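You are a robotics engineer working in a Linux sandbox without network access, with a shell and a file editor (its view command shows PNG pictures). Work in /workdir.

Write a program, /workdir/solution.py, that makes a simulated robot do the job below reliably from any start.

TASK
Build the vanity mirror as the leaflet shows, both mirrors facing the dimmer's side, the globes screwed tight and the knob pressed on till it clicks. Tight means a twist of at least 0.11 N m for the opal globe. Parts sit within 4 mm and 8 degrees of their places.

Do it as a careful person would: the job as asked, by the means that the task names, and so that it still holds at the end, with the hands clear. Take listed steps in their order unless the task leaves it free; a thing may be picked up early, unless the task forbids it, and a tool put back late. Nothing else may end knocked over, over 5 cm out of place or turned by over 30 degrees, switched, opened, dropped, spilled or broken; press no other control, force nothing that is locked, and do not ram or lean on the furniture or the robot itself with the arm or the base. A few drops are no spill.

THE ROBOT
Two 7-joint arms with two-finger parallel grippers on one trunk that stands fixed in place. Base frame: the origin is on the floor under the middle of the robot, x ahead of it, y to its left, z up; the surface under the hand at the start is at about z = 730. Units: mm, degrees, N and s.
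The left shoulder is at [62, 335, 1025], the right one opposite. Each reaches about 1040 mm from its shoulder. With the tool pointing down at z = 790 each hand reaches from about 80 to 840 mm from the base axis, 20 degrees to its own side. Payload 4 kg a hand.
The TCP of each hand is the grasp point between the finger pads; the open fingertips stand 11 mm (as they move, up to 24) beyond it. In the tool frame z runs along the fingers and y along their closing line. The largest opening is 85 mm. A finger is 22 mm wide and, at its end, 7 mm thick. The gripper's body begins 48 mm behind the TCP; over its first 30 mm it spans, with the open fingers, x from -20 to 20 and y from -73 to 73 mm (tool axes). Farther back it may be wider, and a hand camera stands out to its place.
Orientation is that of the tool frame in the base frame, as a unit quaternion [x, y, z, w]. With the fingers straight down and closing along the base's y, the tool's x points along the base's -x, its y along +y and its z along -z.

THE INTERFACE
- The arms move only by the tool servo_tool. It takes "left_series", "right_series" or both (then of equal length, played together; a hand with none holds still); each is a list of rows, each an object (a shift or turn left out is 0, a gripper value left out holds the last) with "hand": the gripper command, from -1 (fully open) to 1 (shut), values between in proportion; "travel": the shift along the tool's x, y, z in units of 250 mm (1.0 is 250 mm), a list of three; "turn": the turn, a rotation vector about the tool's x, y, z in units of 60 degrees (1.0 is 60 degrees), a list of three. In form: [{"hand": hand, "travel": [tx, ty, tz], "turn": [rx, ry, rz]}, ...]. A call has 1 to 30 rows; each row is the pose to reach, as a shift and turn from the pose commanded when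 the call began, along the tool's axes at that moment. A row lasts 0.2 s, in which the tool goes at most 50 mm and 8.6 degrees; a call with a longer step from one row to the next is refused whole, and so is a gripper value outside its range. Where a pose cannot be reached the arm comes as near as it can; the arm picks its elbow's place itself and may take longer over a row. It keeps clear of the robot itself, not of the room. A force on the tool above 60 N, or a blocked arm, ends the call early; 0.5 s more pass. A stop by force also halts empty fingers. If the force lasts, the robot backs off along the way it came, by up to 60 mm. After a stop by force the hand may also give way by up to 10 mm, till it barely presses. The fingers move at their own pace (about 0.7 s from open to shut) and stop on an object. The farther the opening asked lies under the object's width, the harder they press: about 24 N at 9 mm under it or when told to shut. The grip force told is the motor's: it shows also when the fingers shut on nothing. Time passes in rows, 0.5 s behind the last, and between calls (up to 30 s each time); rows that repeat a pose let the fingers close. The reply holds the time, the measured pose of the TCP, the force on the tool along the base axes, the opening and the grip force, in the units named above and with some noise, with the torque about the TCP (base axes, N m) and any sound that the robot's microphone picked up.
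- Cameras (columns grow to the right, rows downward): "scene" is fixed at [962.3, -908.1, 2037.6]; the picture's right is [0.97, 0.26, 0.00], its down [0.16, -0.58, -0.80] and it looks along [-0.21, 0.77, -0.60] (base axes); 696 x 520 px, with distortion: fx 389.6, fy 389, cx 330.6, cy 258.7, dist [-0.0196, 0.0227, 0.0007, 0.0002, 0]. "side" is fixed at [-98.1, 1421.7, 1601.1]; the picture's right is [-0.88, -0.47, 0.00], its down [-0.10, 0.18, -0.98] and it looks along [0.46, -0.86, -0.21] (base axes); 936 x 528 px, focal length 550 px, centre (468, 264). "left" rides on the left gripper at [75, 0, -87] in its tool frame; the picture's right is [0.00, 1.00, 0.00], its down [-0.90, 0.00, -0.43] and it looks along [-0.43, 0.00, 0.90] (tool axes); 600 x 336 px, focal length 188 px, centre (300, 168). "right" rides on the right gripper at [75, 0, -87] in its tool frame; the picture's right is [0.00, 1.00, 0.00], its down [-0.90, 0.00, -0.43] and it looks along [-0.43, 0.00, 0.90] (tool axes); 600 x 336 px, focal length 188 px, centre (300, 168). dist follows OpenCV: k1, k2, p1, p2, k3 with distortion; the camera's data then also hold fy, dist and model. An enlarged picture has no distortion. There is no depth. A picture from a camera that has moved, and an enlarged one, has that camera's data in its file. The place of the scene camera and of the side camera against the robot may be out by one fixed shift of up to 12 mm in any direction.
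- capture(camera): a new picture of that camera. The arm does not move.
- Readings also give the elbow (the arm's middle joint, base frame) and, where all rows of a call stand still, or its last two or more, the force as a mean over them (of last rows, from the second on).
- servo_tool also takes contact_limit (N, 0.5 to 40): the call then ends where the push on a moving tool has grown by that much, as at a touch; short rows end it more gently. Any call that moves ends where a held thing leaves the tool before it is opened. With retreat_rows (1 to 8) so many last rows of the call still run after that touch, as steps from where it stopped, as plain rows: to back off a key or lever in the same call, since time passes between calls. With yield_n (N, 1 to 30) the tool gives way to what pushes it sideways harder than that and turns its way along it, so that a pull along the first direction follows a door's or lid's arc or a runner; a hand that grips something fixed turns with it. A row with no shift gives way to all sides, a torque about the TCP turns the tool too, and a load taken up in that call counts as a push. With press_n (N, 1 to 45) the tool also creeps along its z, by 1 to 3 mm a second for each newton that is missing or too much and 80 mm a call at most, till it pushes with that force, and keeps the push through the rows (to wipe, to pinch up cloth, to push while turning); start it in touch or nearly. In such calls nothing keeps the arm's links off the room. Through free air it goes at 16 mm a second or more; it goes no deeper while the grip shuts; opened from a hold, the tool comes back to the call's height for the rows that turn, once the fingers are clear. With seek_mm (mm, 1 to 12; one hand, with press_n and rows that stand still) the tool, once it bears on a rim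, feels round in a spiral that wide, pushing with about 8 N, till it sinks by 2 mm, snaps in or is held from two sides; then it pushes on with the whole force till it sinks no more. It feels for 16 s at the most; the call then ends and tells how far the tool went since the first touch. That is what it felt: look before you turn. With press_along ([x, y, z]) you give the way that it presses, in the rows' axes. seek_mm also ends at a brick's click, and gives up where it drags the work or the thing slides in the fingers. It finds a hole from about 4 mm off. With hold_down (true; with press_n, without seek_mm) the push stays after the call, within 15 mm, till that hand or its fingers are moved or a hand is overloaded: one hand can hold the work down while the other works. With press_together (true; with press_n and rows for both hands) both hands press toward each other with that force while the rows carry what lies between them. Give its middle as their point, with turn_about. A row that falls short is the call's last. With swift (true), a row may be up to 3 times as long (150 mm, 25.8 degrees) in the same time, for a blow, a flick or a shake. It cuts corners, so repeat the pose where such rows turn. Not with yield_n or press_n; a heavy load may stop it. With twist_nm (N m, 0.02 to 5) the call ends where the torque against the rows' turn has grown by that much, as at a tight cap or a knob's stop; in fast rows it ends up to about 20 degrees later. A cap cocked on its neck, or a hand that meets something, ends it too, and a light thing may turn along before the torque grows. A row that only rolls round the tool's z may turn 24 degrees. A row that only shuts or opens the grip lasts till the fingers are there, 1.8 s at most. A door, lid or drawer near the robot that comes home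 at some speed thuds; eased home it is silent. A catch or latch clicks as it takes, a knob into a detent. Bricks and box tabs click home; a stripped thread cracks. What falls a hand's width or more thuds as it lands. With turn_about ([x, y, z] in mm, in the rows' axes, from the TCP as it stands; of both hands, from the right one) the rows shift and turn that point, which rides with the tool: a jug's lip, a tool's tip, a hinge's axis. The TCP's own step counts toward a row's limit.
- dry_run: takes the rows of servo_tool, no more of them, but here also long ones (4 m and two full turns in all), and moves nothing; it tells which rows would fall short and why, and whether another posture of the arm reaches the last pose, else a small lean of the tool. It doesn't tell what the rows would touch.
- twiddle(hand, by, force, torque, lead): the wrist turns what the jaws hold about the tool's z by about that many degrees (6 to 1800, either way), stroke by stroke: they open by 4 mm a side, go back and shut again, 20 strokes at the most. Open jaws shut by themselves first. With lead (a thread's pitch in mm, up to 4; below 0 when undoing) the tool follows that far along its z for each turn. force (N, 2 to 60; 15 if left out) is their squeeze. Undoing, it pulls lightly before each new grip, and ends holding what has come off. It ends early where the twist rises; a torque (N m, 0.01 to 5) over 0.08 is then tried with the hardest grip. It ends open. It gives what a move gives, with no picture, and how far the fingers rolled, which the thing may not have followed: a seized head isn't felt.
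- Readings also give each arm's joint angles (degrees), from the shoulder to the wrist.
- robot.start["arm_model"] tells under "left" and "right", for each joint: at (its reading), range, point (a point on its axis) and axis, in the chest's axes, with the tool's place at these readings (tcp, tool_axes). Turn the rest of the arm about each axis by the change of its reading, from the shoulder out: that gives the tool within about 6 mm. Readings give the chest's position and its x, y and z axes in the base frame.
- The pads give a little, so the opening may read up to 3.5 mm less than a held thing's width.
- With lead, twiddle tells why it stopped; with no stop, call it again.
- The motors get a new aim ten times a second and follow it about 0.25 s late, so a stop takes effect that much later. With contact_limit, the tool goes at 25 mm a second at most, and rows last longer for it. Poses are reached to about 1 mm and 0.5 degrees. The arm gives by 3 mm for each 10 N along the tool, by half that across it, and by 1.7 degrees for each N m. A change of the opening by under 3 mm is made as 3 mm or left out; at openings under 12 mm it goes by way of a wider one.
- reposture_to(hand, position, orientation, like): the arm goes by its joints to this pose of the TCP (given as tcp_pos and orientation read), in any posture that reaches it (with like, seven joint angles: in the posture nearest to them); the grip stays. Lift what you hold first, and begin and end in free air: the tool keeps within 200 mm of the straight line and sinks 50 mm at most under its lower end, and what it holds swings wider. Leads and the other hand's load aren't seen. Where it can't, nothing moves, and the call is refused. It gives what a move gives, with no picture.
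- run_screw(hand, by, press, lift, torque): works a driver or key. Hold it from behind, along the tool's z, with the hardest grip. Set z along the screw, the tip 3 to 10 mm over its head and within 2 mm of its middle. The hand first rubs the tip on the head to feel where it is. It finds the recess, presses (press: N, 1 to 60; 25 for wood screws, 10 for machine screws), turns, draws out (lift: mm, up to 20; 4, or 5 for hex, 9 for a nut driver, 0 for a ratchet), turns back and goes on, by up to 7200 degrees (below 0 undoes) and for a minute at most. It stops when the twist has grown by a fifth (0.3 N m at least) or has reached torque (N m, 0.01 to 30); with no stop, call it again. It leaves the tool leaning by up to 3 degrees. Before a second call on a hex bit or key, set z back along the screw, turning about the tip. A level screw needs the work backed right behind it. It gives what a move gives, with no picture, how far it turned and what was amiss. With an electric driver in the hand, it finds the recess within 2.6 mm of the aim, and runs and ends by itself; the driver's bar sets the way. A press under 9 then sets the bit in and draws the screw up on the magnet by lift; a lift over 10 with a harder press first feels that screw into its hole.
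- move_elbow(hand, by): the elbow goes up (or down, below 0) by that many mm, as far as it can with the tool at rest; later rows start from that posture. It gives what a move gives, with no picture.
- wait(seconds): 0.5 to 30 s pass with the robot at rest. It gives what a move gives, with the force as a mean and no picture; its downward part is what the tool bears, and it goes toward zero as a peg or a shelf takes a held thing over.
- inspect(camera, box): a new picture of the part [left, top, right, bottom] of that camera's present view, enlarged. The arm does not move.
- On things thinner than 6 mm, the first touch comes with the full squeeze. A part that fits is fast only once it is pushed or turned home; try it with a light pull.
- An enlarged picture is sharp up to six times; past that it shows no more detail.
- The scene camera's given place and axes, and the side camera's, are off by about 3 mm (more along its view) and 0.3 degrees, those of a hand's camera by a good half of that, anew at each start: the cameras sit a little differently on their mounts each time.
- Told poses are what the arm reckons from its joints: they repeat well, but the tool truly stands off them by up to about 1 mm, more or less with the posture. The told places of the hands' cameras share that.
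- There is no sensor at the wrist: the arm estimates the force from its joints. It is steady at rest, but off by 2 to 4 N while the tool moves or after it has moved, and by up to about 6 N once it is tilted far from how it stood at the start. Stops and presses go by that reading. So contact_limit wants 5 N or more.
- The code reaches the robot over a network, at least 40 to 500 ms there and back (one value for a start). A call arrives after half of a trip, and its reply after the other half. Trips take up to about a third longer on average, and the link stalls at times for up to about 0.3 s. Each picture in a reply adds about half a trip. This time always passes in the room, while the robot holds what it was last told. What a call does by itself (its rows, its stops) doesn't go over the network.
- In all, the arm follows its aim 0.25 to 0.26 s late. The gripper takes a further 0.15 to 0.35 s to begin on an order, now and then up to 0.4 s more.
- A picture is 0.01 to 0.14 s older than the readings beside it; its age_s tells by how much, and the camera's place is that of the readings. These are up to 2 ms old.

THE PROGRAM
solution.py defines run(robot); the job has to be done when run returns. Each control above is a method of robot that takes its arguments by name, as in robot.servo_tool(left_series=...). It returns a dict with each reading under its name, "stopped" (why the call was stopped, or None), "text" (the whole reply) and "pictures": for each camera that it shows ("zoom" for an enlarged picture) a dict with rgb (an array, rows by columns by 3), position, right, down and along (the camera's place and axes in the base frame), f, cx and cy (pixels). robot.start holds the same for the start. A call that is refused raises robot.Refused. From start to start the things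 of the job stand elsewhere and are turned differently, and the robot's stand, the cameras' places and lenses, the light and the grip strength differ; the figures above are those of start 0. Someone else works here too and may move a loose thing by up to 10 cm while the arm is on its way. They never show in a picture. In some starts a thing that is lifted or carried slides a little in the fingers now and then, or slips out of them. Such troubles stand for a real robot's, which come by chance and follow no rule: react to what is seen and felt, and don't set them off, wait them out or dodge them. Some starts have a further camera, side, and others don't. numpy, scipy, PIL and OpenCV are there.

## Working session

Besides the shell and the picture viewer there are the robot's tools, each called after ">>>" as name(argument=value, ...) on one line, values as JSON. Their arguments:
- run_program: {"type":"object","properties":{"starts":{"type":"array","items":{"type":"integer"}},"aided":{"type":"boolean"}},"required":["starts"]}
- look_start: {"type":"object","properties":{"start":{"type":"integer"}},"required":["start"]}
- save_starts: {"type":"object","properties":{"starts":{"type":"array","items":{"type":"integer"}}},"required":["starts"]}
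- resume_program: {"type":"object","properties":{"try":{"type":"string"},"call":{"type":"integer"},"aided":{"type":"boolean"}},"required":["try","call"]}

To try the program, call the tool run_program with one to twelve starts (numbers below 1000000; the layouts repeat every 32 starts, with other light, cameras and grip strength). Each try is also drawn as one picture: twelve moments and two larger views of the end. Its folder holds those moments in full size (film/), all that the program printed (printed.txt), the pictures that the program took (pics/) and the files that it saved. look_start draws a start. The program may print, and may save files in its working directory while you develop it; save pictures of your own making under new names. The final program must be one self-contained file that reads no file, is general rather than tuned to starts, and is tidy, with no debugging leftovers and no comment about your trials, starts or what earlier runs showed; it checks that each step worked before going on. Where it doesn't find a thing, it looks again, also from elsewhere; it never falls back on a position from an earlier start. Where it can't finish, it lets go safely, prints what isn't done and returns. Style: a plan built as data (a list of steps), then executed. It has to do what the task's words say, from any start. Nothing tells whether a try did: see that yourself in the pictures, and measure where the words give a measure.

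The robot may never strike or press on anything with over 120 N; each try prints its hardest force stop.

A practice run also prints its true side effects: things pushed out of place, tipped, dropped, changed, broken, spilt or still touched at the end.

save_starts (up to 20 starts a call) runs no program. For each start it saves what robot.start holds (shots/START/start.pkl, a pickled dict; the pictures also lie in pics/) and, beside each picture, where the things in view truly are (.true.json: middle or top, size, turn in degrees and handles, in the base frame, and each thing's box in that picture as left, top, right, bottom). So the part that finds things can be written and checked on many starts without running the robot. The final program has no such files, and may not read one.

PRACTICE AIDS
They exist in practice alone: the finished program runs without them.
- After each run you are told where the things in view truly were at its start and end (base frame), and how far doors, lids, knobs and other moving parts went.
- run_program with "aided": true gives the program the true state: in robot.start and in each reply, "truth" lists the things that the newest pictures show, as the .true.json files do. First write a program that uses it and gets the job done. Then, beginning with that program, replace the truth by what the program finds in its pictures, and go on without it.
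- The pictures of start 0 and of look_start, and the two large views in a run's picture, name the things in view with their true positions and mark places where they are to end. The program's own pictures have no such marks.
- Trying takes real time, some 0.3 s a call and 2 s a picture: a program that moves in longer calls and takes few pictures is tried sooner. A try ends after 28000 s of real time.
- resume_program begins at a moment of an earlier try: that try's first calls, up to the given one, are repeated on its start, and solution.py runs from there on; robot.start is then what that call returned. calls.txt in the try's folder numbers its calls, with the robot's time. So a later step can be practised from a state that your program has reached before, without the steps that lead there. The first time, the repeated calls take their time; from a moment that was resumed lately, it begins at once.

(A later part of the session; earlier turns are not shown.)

```bash
cd /workdir && ls -la src dev runs && wc -l src/*.py && cat dev/build.sh && cat src/a_geometry.py src/b_shapes.py
```

```text
dev:
total 56
drwxr-xr-x 2 agent agent 4096 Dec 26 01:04 .
drwxr-xr-x 8 agent agent 4096 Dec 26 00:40 ..
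-rwxr-xr-x 1 agent agent  282 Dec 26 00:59 build.sh
-rw-r--r-- 1 agent agent 1781 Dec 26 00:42 collect.py
-rw-r--r-- 1 agent agent 5195 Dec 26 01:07 debug.py
-rw-r--r-- 1 agent agent 1850 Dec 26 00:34 ex1.py
-rw-r--r-- 1 agent agent 1137 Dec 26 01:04 ex2.py
-rw-r--r-- 1 agent agent 4918 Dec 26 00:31 exlib.py
-rw-r--r-- 1 agent agent  639 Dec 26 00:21 mont.py
-rw-r--r-- 1 agent agent 3798 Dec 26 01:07 off.py
-rw-r--r-- 1 agent agent  939 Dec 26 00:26 rect.py
-rw-r--r-- 1 agent agent  753 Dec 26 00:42 truth.py

runs:
total 84
drwxr-xr-x 21 agent agent 4096 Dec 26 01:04 .
drwxr-xr-x  8 agent agent 4096 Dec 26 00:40 ..
drwxr-xr-x  4 agent agent 4096 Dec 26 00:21 002_start0
drwxr-xr-x  4 agent agent 4096 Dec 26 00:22 003_start0
drwxr-xr-x  4 agent agent 4096 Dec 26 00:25 004_start0
drwxr-xr-x  4 agent agent 4096 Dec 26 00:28 005_start0
drwxr-xr-x  4 agent agent 4096 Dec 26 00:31 006_start0
drwxr-xr-x  4 agent agent 4096 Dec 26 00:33 007_start0
drwxr-xr-x  4 agent agent 4096 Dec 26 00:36 008_start0
drwxr-xr-x  4 agent agent 4096 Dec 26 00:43 009_start15
drwxr-xr-x  4 agent agent 4096 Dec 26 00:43 009_start8
drwxr-xr-x  4 agent agent 4096 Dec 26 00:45 010_start1
drwxr-xr-x  4 agent agent 4096 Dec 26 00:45 010_start10
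drwxr-xr-x  4 agent agent 4096 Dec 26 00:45 010_start2
drwxr-xr-x  4 agent agent 4096 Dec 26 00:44 010_start3
drwxr-xr-x  4 agent agent 4096 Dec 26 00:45 010_start5
drwxr-xr-x  4 agent agent 4096 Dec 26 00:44 010_start6
drwxr-xr-x  4 agent agent 4096 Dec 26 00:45 010_start7
drwxr-xr-x  4 agent agent 4096 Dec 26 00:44 010_start9
drwxr-xr-x  4 agent agent 4096 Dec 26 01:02 011_start0
drwxr-xr-x  4 agent agent 4096 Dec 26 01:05 012_start0

src:
total 108
drwxr-xr-x 2 agent agent  4096 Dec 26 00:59 .
drwxr-xr-x 8 agent agent  4096 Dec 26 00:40 ..
-rw-r--r-- 1 agent agent  3388 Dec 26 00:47 a_geometry.py
-rw-r--r-- 1 agent agent  8048 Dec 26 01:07 b_shapes.py
-rw-r--r-- 1 agent agent  5470 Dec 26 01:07 c_pictures.py
-rw-r--r-- 1 agent agent 11931 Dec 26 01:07 d_fitting.py
-rw-r--r-- 1 agent agent  8996 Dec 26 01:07 e_arm.py
-rw-r--r-- 1 agent agent  7239 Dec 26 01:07 f_planning.py
-rw-r--r-- 1 agent agent  2079 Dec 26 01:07 g_crew.py
-rw-r--r-- 1 agent agent  8427 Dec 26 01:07 h_finding.py
-rw-r--r-- 1 agent agent  8886 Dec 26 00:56 i_grasping.py
-rw-r--r-- 1 agent agent  6069 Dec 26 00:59 j_watch.py
-rw-r--r-- 1 agent agent 11190 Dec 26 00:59 k_job.py
  117 src/a_geometry.py
  145 src/b_shapes.py
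  112 src/c_pictures.py
  216 src/d_fitting.py
  187 src/e_arm.py
  150 src/f_planning.py
   47 src/g_crew.py
  136 src/h_finding.py
  179 src/i_grasping.py
  114 src/j_watch.py
  227 src/k_job.py
 1630 total
#!/bin/bash
# build.sh [final]
cd /workdir
if [ "$1" = final ]; then cat src/*.py > solution.py; else cat src/*.py dev/debug.py "$@" > solution.py; fi
python -m pyflakes solution.py 2>/dev/null | head; python -c "import ast;ast.parse(open('solution.py').read())"; wc -l solution.py
"""Builds the vanity mirror: posts, mirror panel, light bar, globes, magnifier and dimmer knob.

Parts are found by their colours in the hand cameras and measured by fitting the edges of a model.
For each part a grasp is chosen that is free and within reach both where it lies and where it goes;
the part is measured again in the fingers, set in by touch and checked by eye.
Lengths are in mm, angles in degrees and poses are 4 x 4 matrices in the base frame.
"""
import itertools
from dataclasses import dataclass
from functools import cached_property

import cv2
import numpy as np
from numpy.linalg import inv, norm
from scipy.spatial import ConvexHull
from scipy.spatial.transform import Rotation

# ---------------------------------------------------------------- geometry

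X, Y, Z = np.eye(3)
HAND_DOWN = np.diag([-1.0, 1.0, -1.0])


class Trouble(Exception):
    """A step did not go as expected; it may be tried anew."""


class Fatal(Exception):
    """The job cannot be finished."""


def unit(v):
    v = np.asarray(v, float)
    return v / np.maximum(norm(v, axis=-1, keepdims=True), 1e-9)


def wrap(degrees):
    return (degrees + 180.0) % 360.0 - 180.0


def angle(u, v):
    return np.degrees(np.arccos(np.clip(np.sum(unit(u) * unit(v), axis=-1), -1.0, 1.0)))


def heading(v):
    return np.degrees(np.arctan2(v[1], v[0]))


def bearing(degrees):
    return np.array([np.cos(np.radians(degrees)), np.sin(np.radians(degrees)), 0.0])


def rotation(vector):
    return cv2.Rodrigues(np.radians(np.asarray(vector, float)))[0]


def rotation_vector(matrix):
    return Rotation.from_matrix(matrix).as_rotvec(degrees=True)


def swing(u, v):
    """The shortest rotation vector that takes direction u to direction v."""
    return unit(np.cross(u, v)) * angle(u, v)


def frame(position=(0.0, 0.0, 0.0), axes=np.eye(3)):
    pose = np.eye(4)
    pose[:3, :3], pose[:3, 3] = axes, position
    return pose


def level(x, y, z, yaw=0.0):
    return frame((x, y, z), rotation(Z * yaw))


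def shifted(pose, shift):
    return frame(pose[:3, 3] + shift, pose[:3, :3])


def carried(pose, points):
    return np.asarray(points, float) @ pose[:3, :3].T + pose[:3, 3]


def local(pose, points):
    return (points - pose[:3, 3]) @ pose[:3, :3]


def apart(a, b):
    """Distance and angle between two poses."""
    return norm(a[:3, 3] - b[:3, 3]), norm(rotation_vector(a[:3, :3].T @ b[:3, :3]))


def box_distance(points, boxes):
    """Least signed distance from any of the points to any of the boxes (rows of low and high corners)."""
    if len(points) == 0:
        return np.inf
    gap = np.maximum(boxes[:, None, 0] - points, points - boxes[:, None, 1])
    deepest = gap.max(axis=2).min()
    return deepest if deepest < 0 else np.sqrt((np.maximum(gap, 0.0) ** 2).sum(axis=2).min())


def block(x, y, z):
    return np.array(list(itertools.product(x, y, z)), float)


def ring(radius, z, x=0.0, y=0.0, count=32):
    turn = np.linspace(0.0, 2 * np.pi, count, endpoint=False)
    return np.stack([x + radius * np.cos(turn), y + radius * np.sin(turn), np.full(count, float(z))], axis=1)


def lathe(profile, x=0.0, y=0.0, count=32):
    return np.vstack([ring(radius, z, x, y, count) for radius, z in profile])


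def rectangle(half_x, half_y, z, x=0.0, y=0.0):
    return np.array([(x + i * half_x, y + j * half_y, z) for i, j in ((-1, -1), (1, -1), (1, 1), (-1, 1))], float)


# ---------------------------------------------------------------- shapes of the things

class Solid:
    """A convex piece of one colour, with its faces and edges; a telling one shows which way its thing is turned."""

    def __init__(self, points, tone=None, telling=False):
        hull = ConvexHull(points)
        self.tone, self.telling = tone, telling
        self.corners = hull.points[hull.vertices]
        self.centre = self.corners.mean(axis=0)
        self.radius = norm(self.corners - self.centre, axis=1).max()
        self.planes = np.unique(hull.equations.round(5), axis=0)
        self.triangles = hull.points[hull.simplices]
        face, corner = np.nonzero(hull.neighbors > np.arange(len(hull.neighbors))[:, None])
        normals = np.stack([hull.equations[face, :3], hull.equations[hull.neighbors[face, corner], :3]], axis=1)
        ends = np.stack([self.triangles[face, (corner + 1) % 3], self.triangles[face, (corner + 2) % 3]], axis=1)
        fold = angle(normals[:, 0], normals[:, 1])
        self.ends, self.normals, self.sharp = ends[fold > 1], normals[fold > 1], fold[fold > 1] > 50

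    def edges(self, eye):
        """The edges seen from the eye, and which of them are the outline."""
        facing = np.einsum("ijk,ik->ij", self.normals, eye - self.ends[:, 0]) > 0
        outline = facing[:, 0] != facing[:, 1]
        seen = outline | (facing[:, 0] & self.sharp)
        return self.ends[seen], outline[seen]

    def hides(self, eye, points, skin=0.4):
        """Which of the points lie in this piece or behind it."""
        rays = eye - points
        along = np.clip(np.sum((self.centre - points) * rays, axis=1) / np.sum(rays * rays, axis=1), 0, 1)
        hidden = norm(points + along[:, None] * rays - self.centre, axis=1) < self.radius
        height = points[hidden] @ self.planes[:, :3].T + self.planes[:, 3] + skin
        rate = rays[hidden] @ self.planes[:, :3].T
        crossing = -height / np.where(np.abs(rate) < 1e-9, 1e-9, rate)
        enter = np.where(rate < -1e-9, crossing, 0.0).max(axis=1, initial=0.0)
        leave = np.where(rate >= -1e-9, crossing, 1.0).min(axis=1, initial=1.0)
        hidden[hidden] = enter < leave
        return hidden

    def skin(self, spacing):
        """Points all over the surface, about so far apart."""
        points = [self.corners]
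        for a, b, c in self.triangles:
            count = int(max(norm(b - a), norm(c - a), norm(c - b)) / spacing * 1.5) + 1
            u, v = np.mgrid[:count + 1, :count + 1].reshape(2, -1, 1) / count
            points.append((a + u * (b - a) + v * (c - a))[(u + v)[:, 0] < 1.001])
        points = np.vstack(points)
        return points[np.unique(np.round(points / spacing), axis=0, return_index=True)[1]]


class Shape:
    """Solids, the main one first, and marks: lines drawn on a face, each with the direction that it is seen from."""

    def __init__(self, name, solids, marks=(), spacing=5.0):
        self.name, self.solids, self.marks = name, solids, marks
        self.skin = np.vstack([solid.skin(spacing) for solid in solids])
        corners = np.vstack([solid.corners for solid in solids])
        self.box = np.array([corners.min(axis=0), corners.max(axis=0)])
        self.corners = block(*self.box.T)
        self.centre = self.box.mean(axis=0)
        self.radius = norm(corners - self.centre, axis=1).max()


@dataclass(eq=False)
class Thing:
    """seat is its pose in the base's frame, once it is built in."""
    shape: Shape
    pose: np.ndarray
    seat: np.ndarray = None

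    @property
    def centre(self):
        return carried(self.pose, self.shape.centre)


def closed(points):
    return np.vstack([points, points[:1]])


def upright(points, y):
    """Points of the x-y plane stood up in the x-z plane."""
    return np.stack([points[:, 0], np.full(len(points), float(y)), points[:, 1]], axis=1)


TABLE_Z, MAT_Z = 730.0, 736.0
LAMP_PLACES = (-105.0, -35.0, 35.0, 105.0)

# The base's origin is the middle of its top; the dimmer's side is -y, and so are the mirrors' faces.
BASE = Shape("base", [Solid(block((-130, 130), (-55, 55), (-30, 0)), "white"),
                      Solid(lathe([(3, 0), (3, 11)], 55, -30, 16))],
             [(closed(rectangle(half, half, 0, x, y)), Z)
              for half, x, y in ((10.5, -100, 22), (10.5, 100, 22), (4.3, -55, -30))], 7)
# The post's groove faces +x.
POST = Shape("post", [Solid(block((-10, 10), (-10, 10), (0, 150)), "brass"),
                      Solid(lathe([(4, 150), (4, 158), (3, 160.6), (1.4, 162)], -2, 0, 16), telling=True)],
             [(np.array([(10, -3.5, 150), (4, -3.5, 150), (4, 3.5, 150), (10, 3.5, 150)], float), Z),
              (np.array([(10, -3.5, 150), (10, -3.5, 22), (10, 3.5, 22), (10, 3.5, 150)], float), X)])
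PANEL = Shape("mirror panel", [Solid(block((-95, 95), (-3, 3), (0, 127)), "pink")],
              [(closed(upright(rectangle(81, 53.5, 0, 0, 63.5), -3)), -Y)], 7)
BAR = Shape("light bar", [Solid(block((-130, 130), (-17, 17), (0, 20)), "white")]
            + [Solid(lathe([(11, 20), (11, 32)], x, 0, 24), "brass") for x in LAMP_PLACES],
            [(closed(ring(7.7, 32, x, 0, 16)), Z) for x in LAMP_PLACES], 6)
GLOBE = Shape("globe", [Solid(lathe([(18 * np.sin(t), 18 * np.cos(t)) for t in np.radians(np.arange(5, 170, 10))]), "white"),
                        Solid(lathe([(12.1, -10), (9.6, -23)]), "white", telling=True),
                        Solid(lathe([(6.7, -23), (6.7, -31.5), (4.5, -34)], count=16), telling=True)])
MAGNIFIER = Shape("magnifier", [Solid(np.vstack([upright(ring(26, 0, count=40), y) for y in (-6, 6)]), "brass"),
                                Solid(lathe([(3, -25.5), (3, -34)], count=12), "brass"),
                                Solid(lathe([(3, -33.5), (8, -36.5), (8, -40)], count=20), "brass"),
                                Solid(block((-4, 4), (-4, 4), (-56, -40)))],
                  [(closed(upright(ring(23, 0), -6)), -Y)])
KNOB = Shape("knob", [Solid(lathe([(13, 0), (13, 18)]), "brass")])

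MAT = Shape("mat", [Solid(block((-170, 170), (-450, 450), (-6, 0)), "purple")], spacing=100)
LEAFLET = Shape("leaflet", [Solid(np.array([(x, y, z) for x, z in ((0, 0), (134, 265), (140, 262), (193, 0))
                                            for y in (-210, 210)], float), "white")], spacing=12)
LEAFLET_FOOT = Shape("leaflet's foot", [Solid(np.array([(x, y, z) for x, z in ((0, 0), (30, 0), (45, 89), (60, 89))
                                                        for y in (-210, 210)], float), "white")], spacing=100)
POST_REST = Shape("post rest", [Solid(block((-30, 30), (-60, 60), (0, 25)), "oak")], spacing=7)
PANEL_REST = Shape("panel rest", [Solid(block((-20, 20), (-60, 60), (0, 22)), "oak")], spacing=7)
GLOBE_REST = Shape("globe rest", [Solid(block((-20, 20), (-130, 130), (0, 18)), "oak")],
                   [(closed(ring(7.3, 18, 0, y, 16)), Z) for y in LAMP_PLACES])
MAGNIFIER_REST = Shape("magnifier rest", [Solid(block((-25, 25), (-30, 30), (0, 22)), "oak")],
                       [(closed(rectangle(4.8, 4.8, 22)), Z)])


def fingertip(opening):
    """How far the fingertips stand beyond the TCP; the linkage swings them forward as they close."""
    return 57.5 * np.sqrt(1 - ((opening / 2 - 5.65) / 57.5) ** 2) - 33.0


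def hand_boxes(opening):
    """The +y half of the hand and wrist as boxes in the tool frame; the first two are the finger."""
    tip, pad = fingertip(opening), opening / 2
    return np.array([[(-11, pad, tip - 38), (11, pad + 7, tip)],
                     [(-11, pad + 7, tip - 45), (11, pad + 13, tip - 6)],
                     [(-20, pad, tip - 55), (20, pad + 33, tip - 37)],
                     [(-20, pad / 2, -50), (20, pad / 2 + 53, tip - 55)],
                     [(-20, 0, -100), (20, 73, -45)],
                     [(-38, 0, -150), (38, 44, -100)],
                     [(-57, 0, -126), (-30, 25, -84)],
                     [(38, 0, -128), (101, 16, -83)],
                     [(30, 0, -175), (83, 49, -146)],
                     [(-46, 0, -360), (46, 46, -150)]], float)
```

```bash
cd /workdir && cat src/c_pictures.py src/d_fitting.py
```

```text
# ---------------------------------------------------------------- pictures

def between(values, a, b, c=np.inf, d=np.inf):
    """1 from b to c, falling to 0 at a and at d."""
    rising = np.clip((values - a) / (b - a), 0, 1)
    return rising if c == np.inf else rising * np.clip((d - values) / (d - c), 0, 1)


def tones_of(rgb):
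    """How much each pixel looks like each material."""
    hue, saturation, value = cv2.split(cv2.cvtColor(rgb, cv2.COLOR_RGB2HSV))
    warm = wrap(hue)
    gilt = saturation + 0.2 * between(warm, 30, 43) + 0.3 * between(warm, 42, 52)
    glare = 0.5 * between(rgb.min(axis=2), 0.88, 0.96)
    return {"white": between(saturation, 0.20, 0.12) * between(value, 0.45, 0.62),
            "brass": np.maximum(between(warm, 10, 18, 62, 72) * between(gilt, 0.58, 0.70) * between(value, 0.1, 0.2), glare),
            "oak": between(warm, 18, 25, 50, 60) * between(saturation, 0.10, 0.18, 0.58, 0.68) * between(value, 0.3, 0.5),
            "pink": between(warm, -62, -48, -8, 2) * between(saturation, 0.08, 0.16) * between(value + saturation, 0.7, 0.9),
            "purple": between(hue, 235, 250, 302, 315) * between(saturation, 0.10, 0.17) * between(value, 0.95, 0.85)}


def camera_pose(picture):
    """The told pose of a picture's camera, with the columns right, down and along."""
    axes = np.array([picture[key] for key in ("right", "down", "along")]).T
    return frame(picture["position"], Rotation.from_matrix(axes).as_matrix())


class Camera:
    """A camera on an arm, or a fixed one; error is how far it truly sits off its told pose."""

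    ON_TOOL = frame((75.0, 0.0, -87.0), np.array([Y, unit((-0.9026, 0, -0.4305)), unit((-0.4305, 0, 0.9026))]).T)

    def __init__(self, link, name, arm=None):
        self.link, self.name, self.arm, self.error = link, name, arm, np.eye(4)
        self.whole = link.robot.start["pictures"][name]
        self.play = (2, 2, 2.5, 0.2, 0.2, 0.2) if arm else (10, 10, 10, 0.35, 0.35, 0.35)

    @property
    def pose(self):
        return (self.arm.pose @ self.ON_TOOL if self.arm else camera_pose(self.whole)) @ self.error

    def picture(self, points, arms, border=12.0):
        """An enlarged picture that holds the points."""
        seen, f = local(self.pose, points), self.whole["f"]
        size, depth = np.array(self.whole["rgb"].shape[1::-1], float), np.maximum(seen[:, 2:], 20.0)
        pixels, border = (self.whole["cx"], self.whole["cy"]) + f * seen[:, :2] / depth, f * border / depth
        low, high = np.clip((pixels - border).min(axis=0), 0, size), np.clip((pixels + border).max(axis=0), 0, size)
        extent = size * max(1 / 6, *((high - low) / size))
        corner = np.clip((low + high - extent) / 2, 0, size - extent)
        box = np.round([*corner, *(corner + extent)]).astype(int).tolist()
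        picture = self.link.call("inspect", camera=self.name, box=box)["pictures"]["zoom"]
        return View(picture, self, [(arm.pose, arm.boxes(arm is self.arm)) for arm in arms])


class View:
    """A picture, and the boxes (with their poses) round the parts of the robot that may be in its way."""

    def __init__(self, picture, source, robot):
        self.source, self.robot, self.told = source, robot, camera_pose(picture)
        self.rgb, self.f, self.middle = picture["rgb"], picture["f"], np.array([picture["cx"], picture["cy"]]) - 0.5

    @property
    def camera(self):
        return self.told @ self.source.error

    @cached_property
    def smooth(self):
        return cv2.GaussianBlur(self.rgb.astype(np.float32) / 255, (0, 0), 0.9)

    @cached_property
    def lab(self):
        return cv2.cvtColor(self.smooth, cv2.COLOR_RGB2Lab)

    @cached_property
    def tones(self):
        return {name: tone.astype(np.float32) for name, tone in tones_of(self.smooth).items()}

    @cached_property
    def screens(self):
        return [(pose, Solid(corners)) for pose, boxes in self.robot for corners in boxes
                if self.holds(self.project(carried(pose, corners))[0], -600).any()]

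    def project(self, points, camera=None):
        seen = local(self.camera if camera is None else camera, points)
        depth = np.maximum(seen[..., 2:], 1.0)
        return self.middle + self.f * seen[..., :2] / depth, depth[..., 0]

    def holds(self, pixels, border=3):
        return np.all((pixels >= border) & (pixels <= np.array(self.rgb.shape[1::-1]) - 1 - border), axis=-1)

    def shows(self, thing):
        """Whether some of the thing may be in the picture."""
        pixel, depth = self.project(thing.centre)
        return self.holds(pixel, -2 * self.f * thing.shape.radius / max(depth - thing.shape.radius, 1.0))

    def cover(self, placed_solids, grow=0.0):
        """The pixels that the (pose, solid) pairs cover, grown by some mm."""
        mask = np.zeros(self.rgb.shape[:2], np.uint8)
        for pose, solid in placed_solids:
            pixels, depth = self.project(carried(pose, solid.corners))
            if depth.min() > 5:
                outline = cv2.convexHull(np.round(pixels).astype(np.int32))
                cv2.fillConvexPoly(mask, outline, 1)
                cv2.polylines(mask, [outline], True, 1, int(np.clip(2 * grow * self.f / np.median(depth), 1, 40)))
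        return mask.astype(bool)


def sampled(image, pixels):
    """The image's values at an n x m array of pixel positions."""
    return cv2.remap(image, pixels.astype(np.float32), None, cv2.INTER_LINEAR, borderMode=cv2.BORDER_REPLICATE)


# ---------------------------------------------------------------- fitting a shape's edges to pictures

class Tracing:
    """Points along the edges of a thing that one view should show, in the thing's own frame."""

    def __init__(self, view, thing, others):
        self.view, self.thing = view, thing
        eye, shape = view.camera[:3, 3], thing.shape
        own_eye = local(thing.pose, eye)
        ends, inside, tones, marks, outlines = [], [], [], [], []
        for solid in shape.solids:
            edges, outline = solid.edges(own_eye)
            ends.append(edges)
            inside.append(np.tile(solid.centre, (len(edges), 1)))
            tones += [solid.tone if flag else None for flag in outline]
            marks += list(outline & solid.telling)
            outlines += list(outline)
        for line, facing in shape.marks:
            if np.dot(unit(own_eye - line[0]), facing) > 0.2:
                ends.append(np.stack([line[:-1], line[1:]], axis=1))
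                inside.append(np.tile(line.mean(axis=0), (len(line) - 1, 1)))
                tones += [None] * (len(line) - 1)
                marks += [True] * (len(line) - 1)
                outlines += [False] * (len(line) - 1)
        ends = np.vstack(ends)
        pixels, _ = view.project(carried(thing.pose, ends))
        spans = norm(pixels[:, 1] - pixels[:, 0], axis=1)
        counts = np.clip(np.round(spans / 7), 1, 80).astype(int)
        edge = np.repeat(np.arange(len(ends)), counts)
        share = (np.arange(len(edge)) - np.repeat(np.cumsum(counts) - counts, counts) + 0.5) / counts[edge]
        along = (ends[:, 1] - ends[:, 0])[edge]
        points = ends[edge, 0] + share[:, None] * along
        placed = carried(thing.pose, points)
        pixels, depth = view.project(placed)
        keep = view.holds(pixels) & (depth > 30) & (spans[edge] > 0.5)
        for solid in shape.solids:
            keep[keep] = ~solid.hides(own_eye, points[keep])
        nearby = [other for other in others if other is not thing and
                    norm(np.cross(other.centre - eye, unit(thing.centre - eye))) < other.shape.radius + shape.radius]
        for pose, solid in view.screens + [(other.pose, solid) for other in nearby for solid in other.shape.solids]:
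            keep[keep] = ~solid.hides(local(pose, eye), local(pose, placed[keep]), 0.8)
        self.points, self.along, self.inside = points[keep], unit(along[keep]), np.vstack(inside)[edge][keep]
        self.length = ((spans / counts)[edge] * depth / view.f)[keep]
        self.tone, self.mark = np.array(tones, object)[edge][keep], np.array(marks)[edge][keep]
        self.outline = np.array(outlines)[edge][keep]

    def project(self, camera):
        """Each point's pixel, the edge's outward normal there and the mm that a pixel spans."""
        pixels, depth = self.view.project(carried(self.thing.pose, self.points), camera)
        ahead, _ = self.view.project(carried(self.thing.pose, self.points + self.along), camera)
        inside, _ = self.view.project(carried(self.thing.pose, self.inside), camera)
        normals = unit(ahead - pixels)[:, ::-1] * (1, -1)
        normals *= np.where(np.sum(normals * (pixels - inside), axis=1) < 0, -1, 1)[:, None]
        return pixels, normals, depth / self.view.f

    def match(self, camera, reach):
        """Looks across each edge, up to reach mm either way, for the likeliest step in colour."""
        pixels, normals, scale = self.project(camera)
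        half = np.maximum(reach / scale, 2.5)
        count = int(np.clip(half.max(), 4, 40))
        pitch = half / count
        offsets = np.arange(-count - 4, count + 5) * pitch[:, None]
        line = pixels[:, None] + offsets[..., None] * normals[:, None]
        beside = 1.5 * (normals[:, ::-1] * (1, -1))[:, None]
        colour = sum(sampled(self.view.lab, line + k * beside) for k in (-1, 0, 1)) / 3
        step = np.zeros(offsets.shape)
        step[:, 1:-1] = norm(colour[:, 2:] - colour[:, :-2], axis=2) / np.minimum(pitch, 1.5)[:, None]
        merit = step / (step + 12.0)
        self.within, self.beyond = np.ones(offsets.shape), np.zeros(offsets.shape)
        for tone in set(self.tone) - {None}:
            rows = self.tone == tone
            depth = (np.maximum(1.2 / scale[rows], 3.0)[:, None] * normals[rows])[:, None]
            self.within[rows] = sampled(self.view.tones[tone], line[rows] - depth)
            self.beyond[rows] = sampled(self.view.tones[tone], line[rows] + depth)
        merit *= (0.4 + 0.6 * self.within) * (1 - 0.4 * self.beyond) * np.exp(-0.5 * (offsets / half[:, None]) ** 2)
        peak = (step >= np.roll(step, 1, axis=1)) & (step > np.roll(step, -1, axis=1)) & (step > 2.5)
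        merit *= peak & (np.abs(offsets) <= half[:, None]) & self.view.holds(line, 1)
        row, best = np.arange(len(pixels)), np.clip(merit.argmax(axis=1), 1, offsets.shape[1] - 2)
        before, at, after = (step[row, best + k] for k in (-1, 0, 1))
        fine = np.clip(0.5 * (before - after) / np.minimum(before - 2 * at + after, -1e-6), -0.5, 0.5)
        self.found = pixels + ((offsets[row, best] + fine * pitch)[:, None] * normals)
        self.strength = np.where(merit[row, best] > 0, np.clip(at / 8.0, 0, 1), 0.0)
        self.within, self.beyond = self.within[:, count + 4], self.beyond[:, count + 4]

    def errors(self, camera):
        """How far each found edge lies from the model's in mm, its spread, and the way that closes the gap."""
        pixels, normals, scale = self.project(camera)
        slope = (pixels - self.view.middle) / self.view.f
        way = np.column_stack([normals, -np.sum(normals * slope, axis=1)]) @ camera[:3, :3].T
        return np.sum((self.found - pixels) * normals, axis=1) * scale, np.hypot(0.3, 0.5 * scale), way


@dataclass
class Fit:
    """How well a model lies on the pictures; all but seen (mm of edge) are shares."""
    seen: float = 0.0
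    edges: float = 0.0
    colour: float = 0.0
    marks: float = 0.0

    @property
    def quality(self):
        return self.edges * (0.6 + 0.4 * self.colour) * min(self.seen / 50, 1.0)

    @property
    def merit(self):
        return self.quality + 0.5 * self.marks


@dataclass
class Freedom:
    """How far things that move as one may be off: three shifts and three turns about the pivot, along the axes."""
    things: list
    spreads: tuple
    axes: np.ndarray
    pivot: np.ndarray


LEVEL = 0.01


def standing(things, shift=8.0, lift=3.0, tilt=1.0, turn=8.0):
    return Freedom(things, (shift, shift, lift, tilt, tilt, turn), np.eye(3), things[0].centre)


def motion(change, axes, pivot):
    """A shift and a turn about the pivot, both given along the axes."""
    turn = rotation(axes @ change[3:])
    return frame(pivot + axes @ change[:3] - turn @ pivot, turn)


def fit(views, freedoms, others=(), reach=6.0, calibrate=False):
    """Moves things until their edges lie on those in the views, and returns a Fit for each freedom.

    The others may hide edges. Fitted along with them are a small drift of each camera place, a swell
    of the outlines by blur and, with calibrate, the errors of the cameras.
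    """
    groups = {thing: k for k, freedom in enumerate(freedoms) for thing in freedom.things}
    sources = list({view.source: None for view in views}) if calibrate else []
    stations = {view: next(first for first in views if apart(first.told, view.told)[0] < 1) for view in views}
    unknowns = {("pose", k): freedom.spreads for k, freedom in enumerate(freedoms)}
    unknowns.update({("error", source): source.play for source in sources})
    unknowns.update({("drift", view): (0.5 if view.source.arm else 1.5,) * 3 for view in stations.values()})
    unknowns.update({("swell", view, k): (0.25,) for view in views for k in range(len(freedoms))})
    ends = np.cumsum([len(spreads) for spreads in unknowns.values()])
    slots = {key: slice(end - len(spreads), end) for (key, spreads), end in zip(unknowns.items(), ends)}
    spreads = np.concatenate(list(unknowns.values()))
    state = np.zeros(len(spreads))
    poses, errors = {thing: thing.pose for thing in groups}, {source: source.error for source in sources}
    screens = [*groups, *(other for other in others if other not in groups)]

    def camera(view):
        return shifted(view.camera, state[slots["drift", stations[view]]])

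    def equations(tracing, tolerance):
        view, group = tracing.view, groups[tracing.thing]
        error, spread, way = tracing.errors(camera(view))
        error -= tracing.outline * state[slots["swell", view, group]]
        weight = tracing.strength * np.minimum(tracing.length / 12, 0.5) * np.where(tracing.outline | tracing.mark, 1, 0.3)
        weight /= spread ** 2 * (1 + (error / np.maximum(spread * 1.2, tolerance)) ** 2)
        points, axes = carried(tracing.thing.pose, tracing.points), freedoms[group].axes
        lever = np.radians(np.cross(points - freedoms[group].pivot - axes @ state[slots["pose", group]][:3], way))
        slopes = np.zeros((len(points), len(state)))
        slopes[:, slots["pose", group]] = np.hstack([way @ axes, lever @ axes])
        slopes[:, slots["drift", stations[view]]] = -way
        slopes[:, slots["swell", view, group]] = tracing.outline[:, None]
        if calibrate:
            lever, axes = np.radians(np.cross(points - view.camera[:3, 3], way)), view.told[:3, :3]
            slopes[:, slots["error", view.source]] = -np.hstack([way @ axes, lever @ axes])
        return slopes.T @ (slopes * weight[:, None]), slopes.T @ (weight * error)

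    for span in [reach * 0.6 ** k for k in range(8) if reach * 0.6 ** k > 1.5] + [1.5, 1.2]:
        tracings = [Tracing(view, thing, screens) for view in views for thing in groups if view.shows(thing)]
        tracings = [tracing for tracing in tracings if len(tracing.points) > 3]
        for anew in (True, False, True, False):
            normal, pull = np.diag(1 / spreads ** 2), -state / spreads ** 2
            for tracing in tracings:
                if anew:
                    tracing.match(camera(tracing.view), span)
                more = equations(tracing, span * (0.35 if anew else 0.25))
                normal, pull = normal + more[0], pull + more[1]
            state += np.linalg.solve(normal, pull)
            for thing, k in groups.items():
                thing.pose = motion(state[slots["pose", k]], freedoms[k].axes, freedoms[k].pivot) @ poses[thing]
            for source in sources:
                source.error = motion(state[slots["error", source]], np.eye(3), np.zeros(3)) @ errors[source]
    return [judge([(tracing, camera(tracing.view)) for tracing in tracings if tracing.thing in freedom.things])
            for freedom in freedoms]


def judge(tracings):
    if not tracings:
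        return Fit()
    rows = []
    for tracing, camera in tracings:
        tracing.match(camera, 1.5)
        error, spread, _ = tracing.errors(camera)
        rows.append(np.column_stack([tracing.length, tracing.strength * np.exp(-0.5 * (error / (2 * spread)) ** 2),
                                     tracing.within * (1 - 0.7 * tracing.beyond), np.not_equal(tracing.tone, None),
                                     tracing.mark]))
    length, support, colour, toned, mark = np.vstack(rows).T
    weight = length * (1 + toned)
    return Fit(length.sum(), np.sum(support * weight) / weight.sum(),
               np.sum(colour * length * toned) / max(np.sum(length * toned), 1e-6),
               (np.sum(support * length * mark) + 2.5) / (np.sum(length * mark) + 5.0))


def best_fit(views, thing, poses, freedom, others, reach):
    """Fits a thing from each of the poses and keeps the result whose edges and marks agree best."""
    results = []
    for pose in poses:
        thing.pose = pose
        results.append((fit(views, [freedom()], others, reach)[0], thing.pose))
    result, thing.pose = max(results, key=lambda entry: entry[0].merit)
    return result
```

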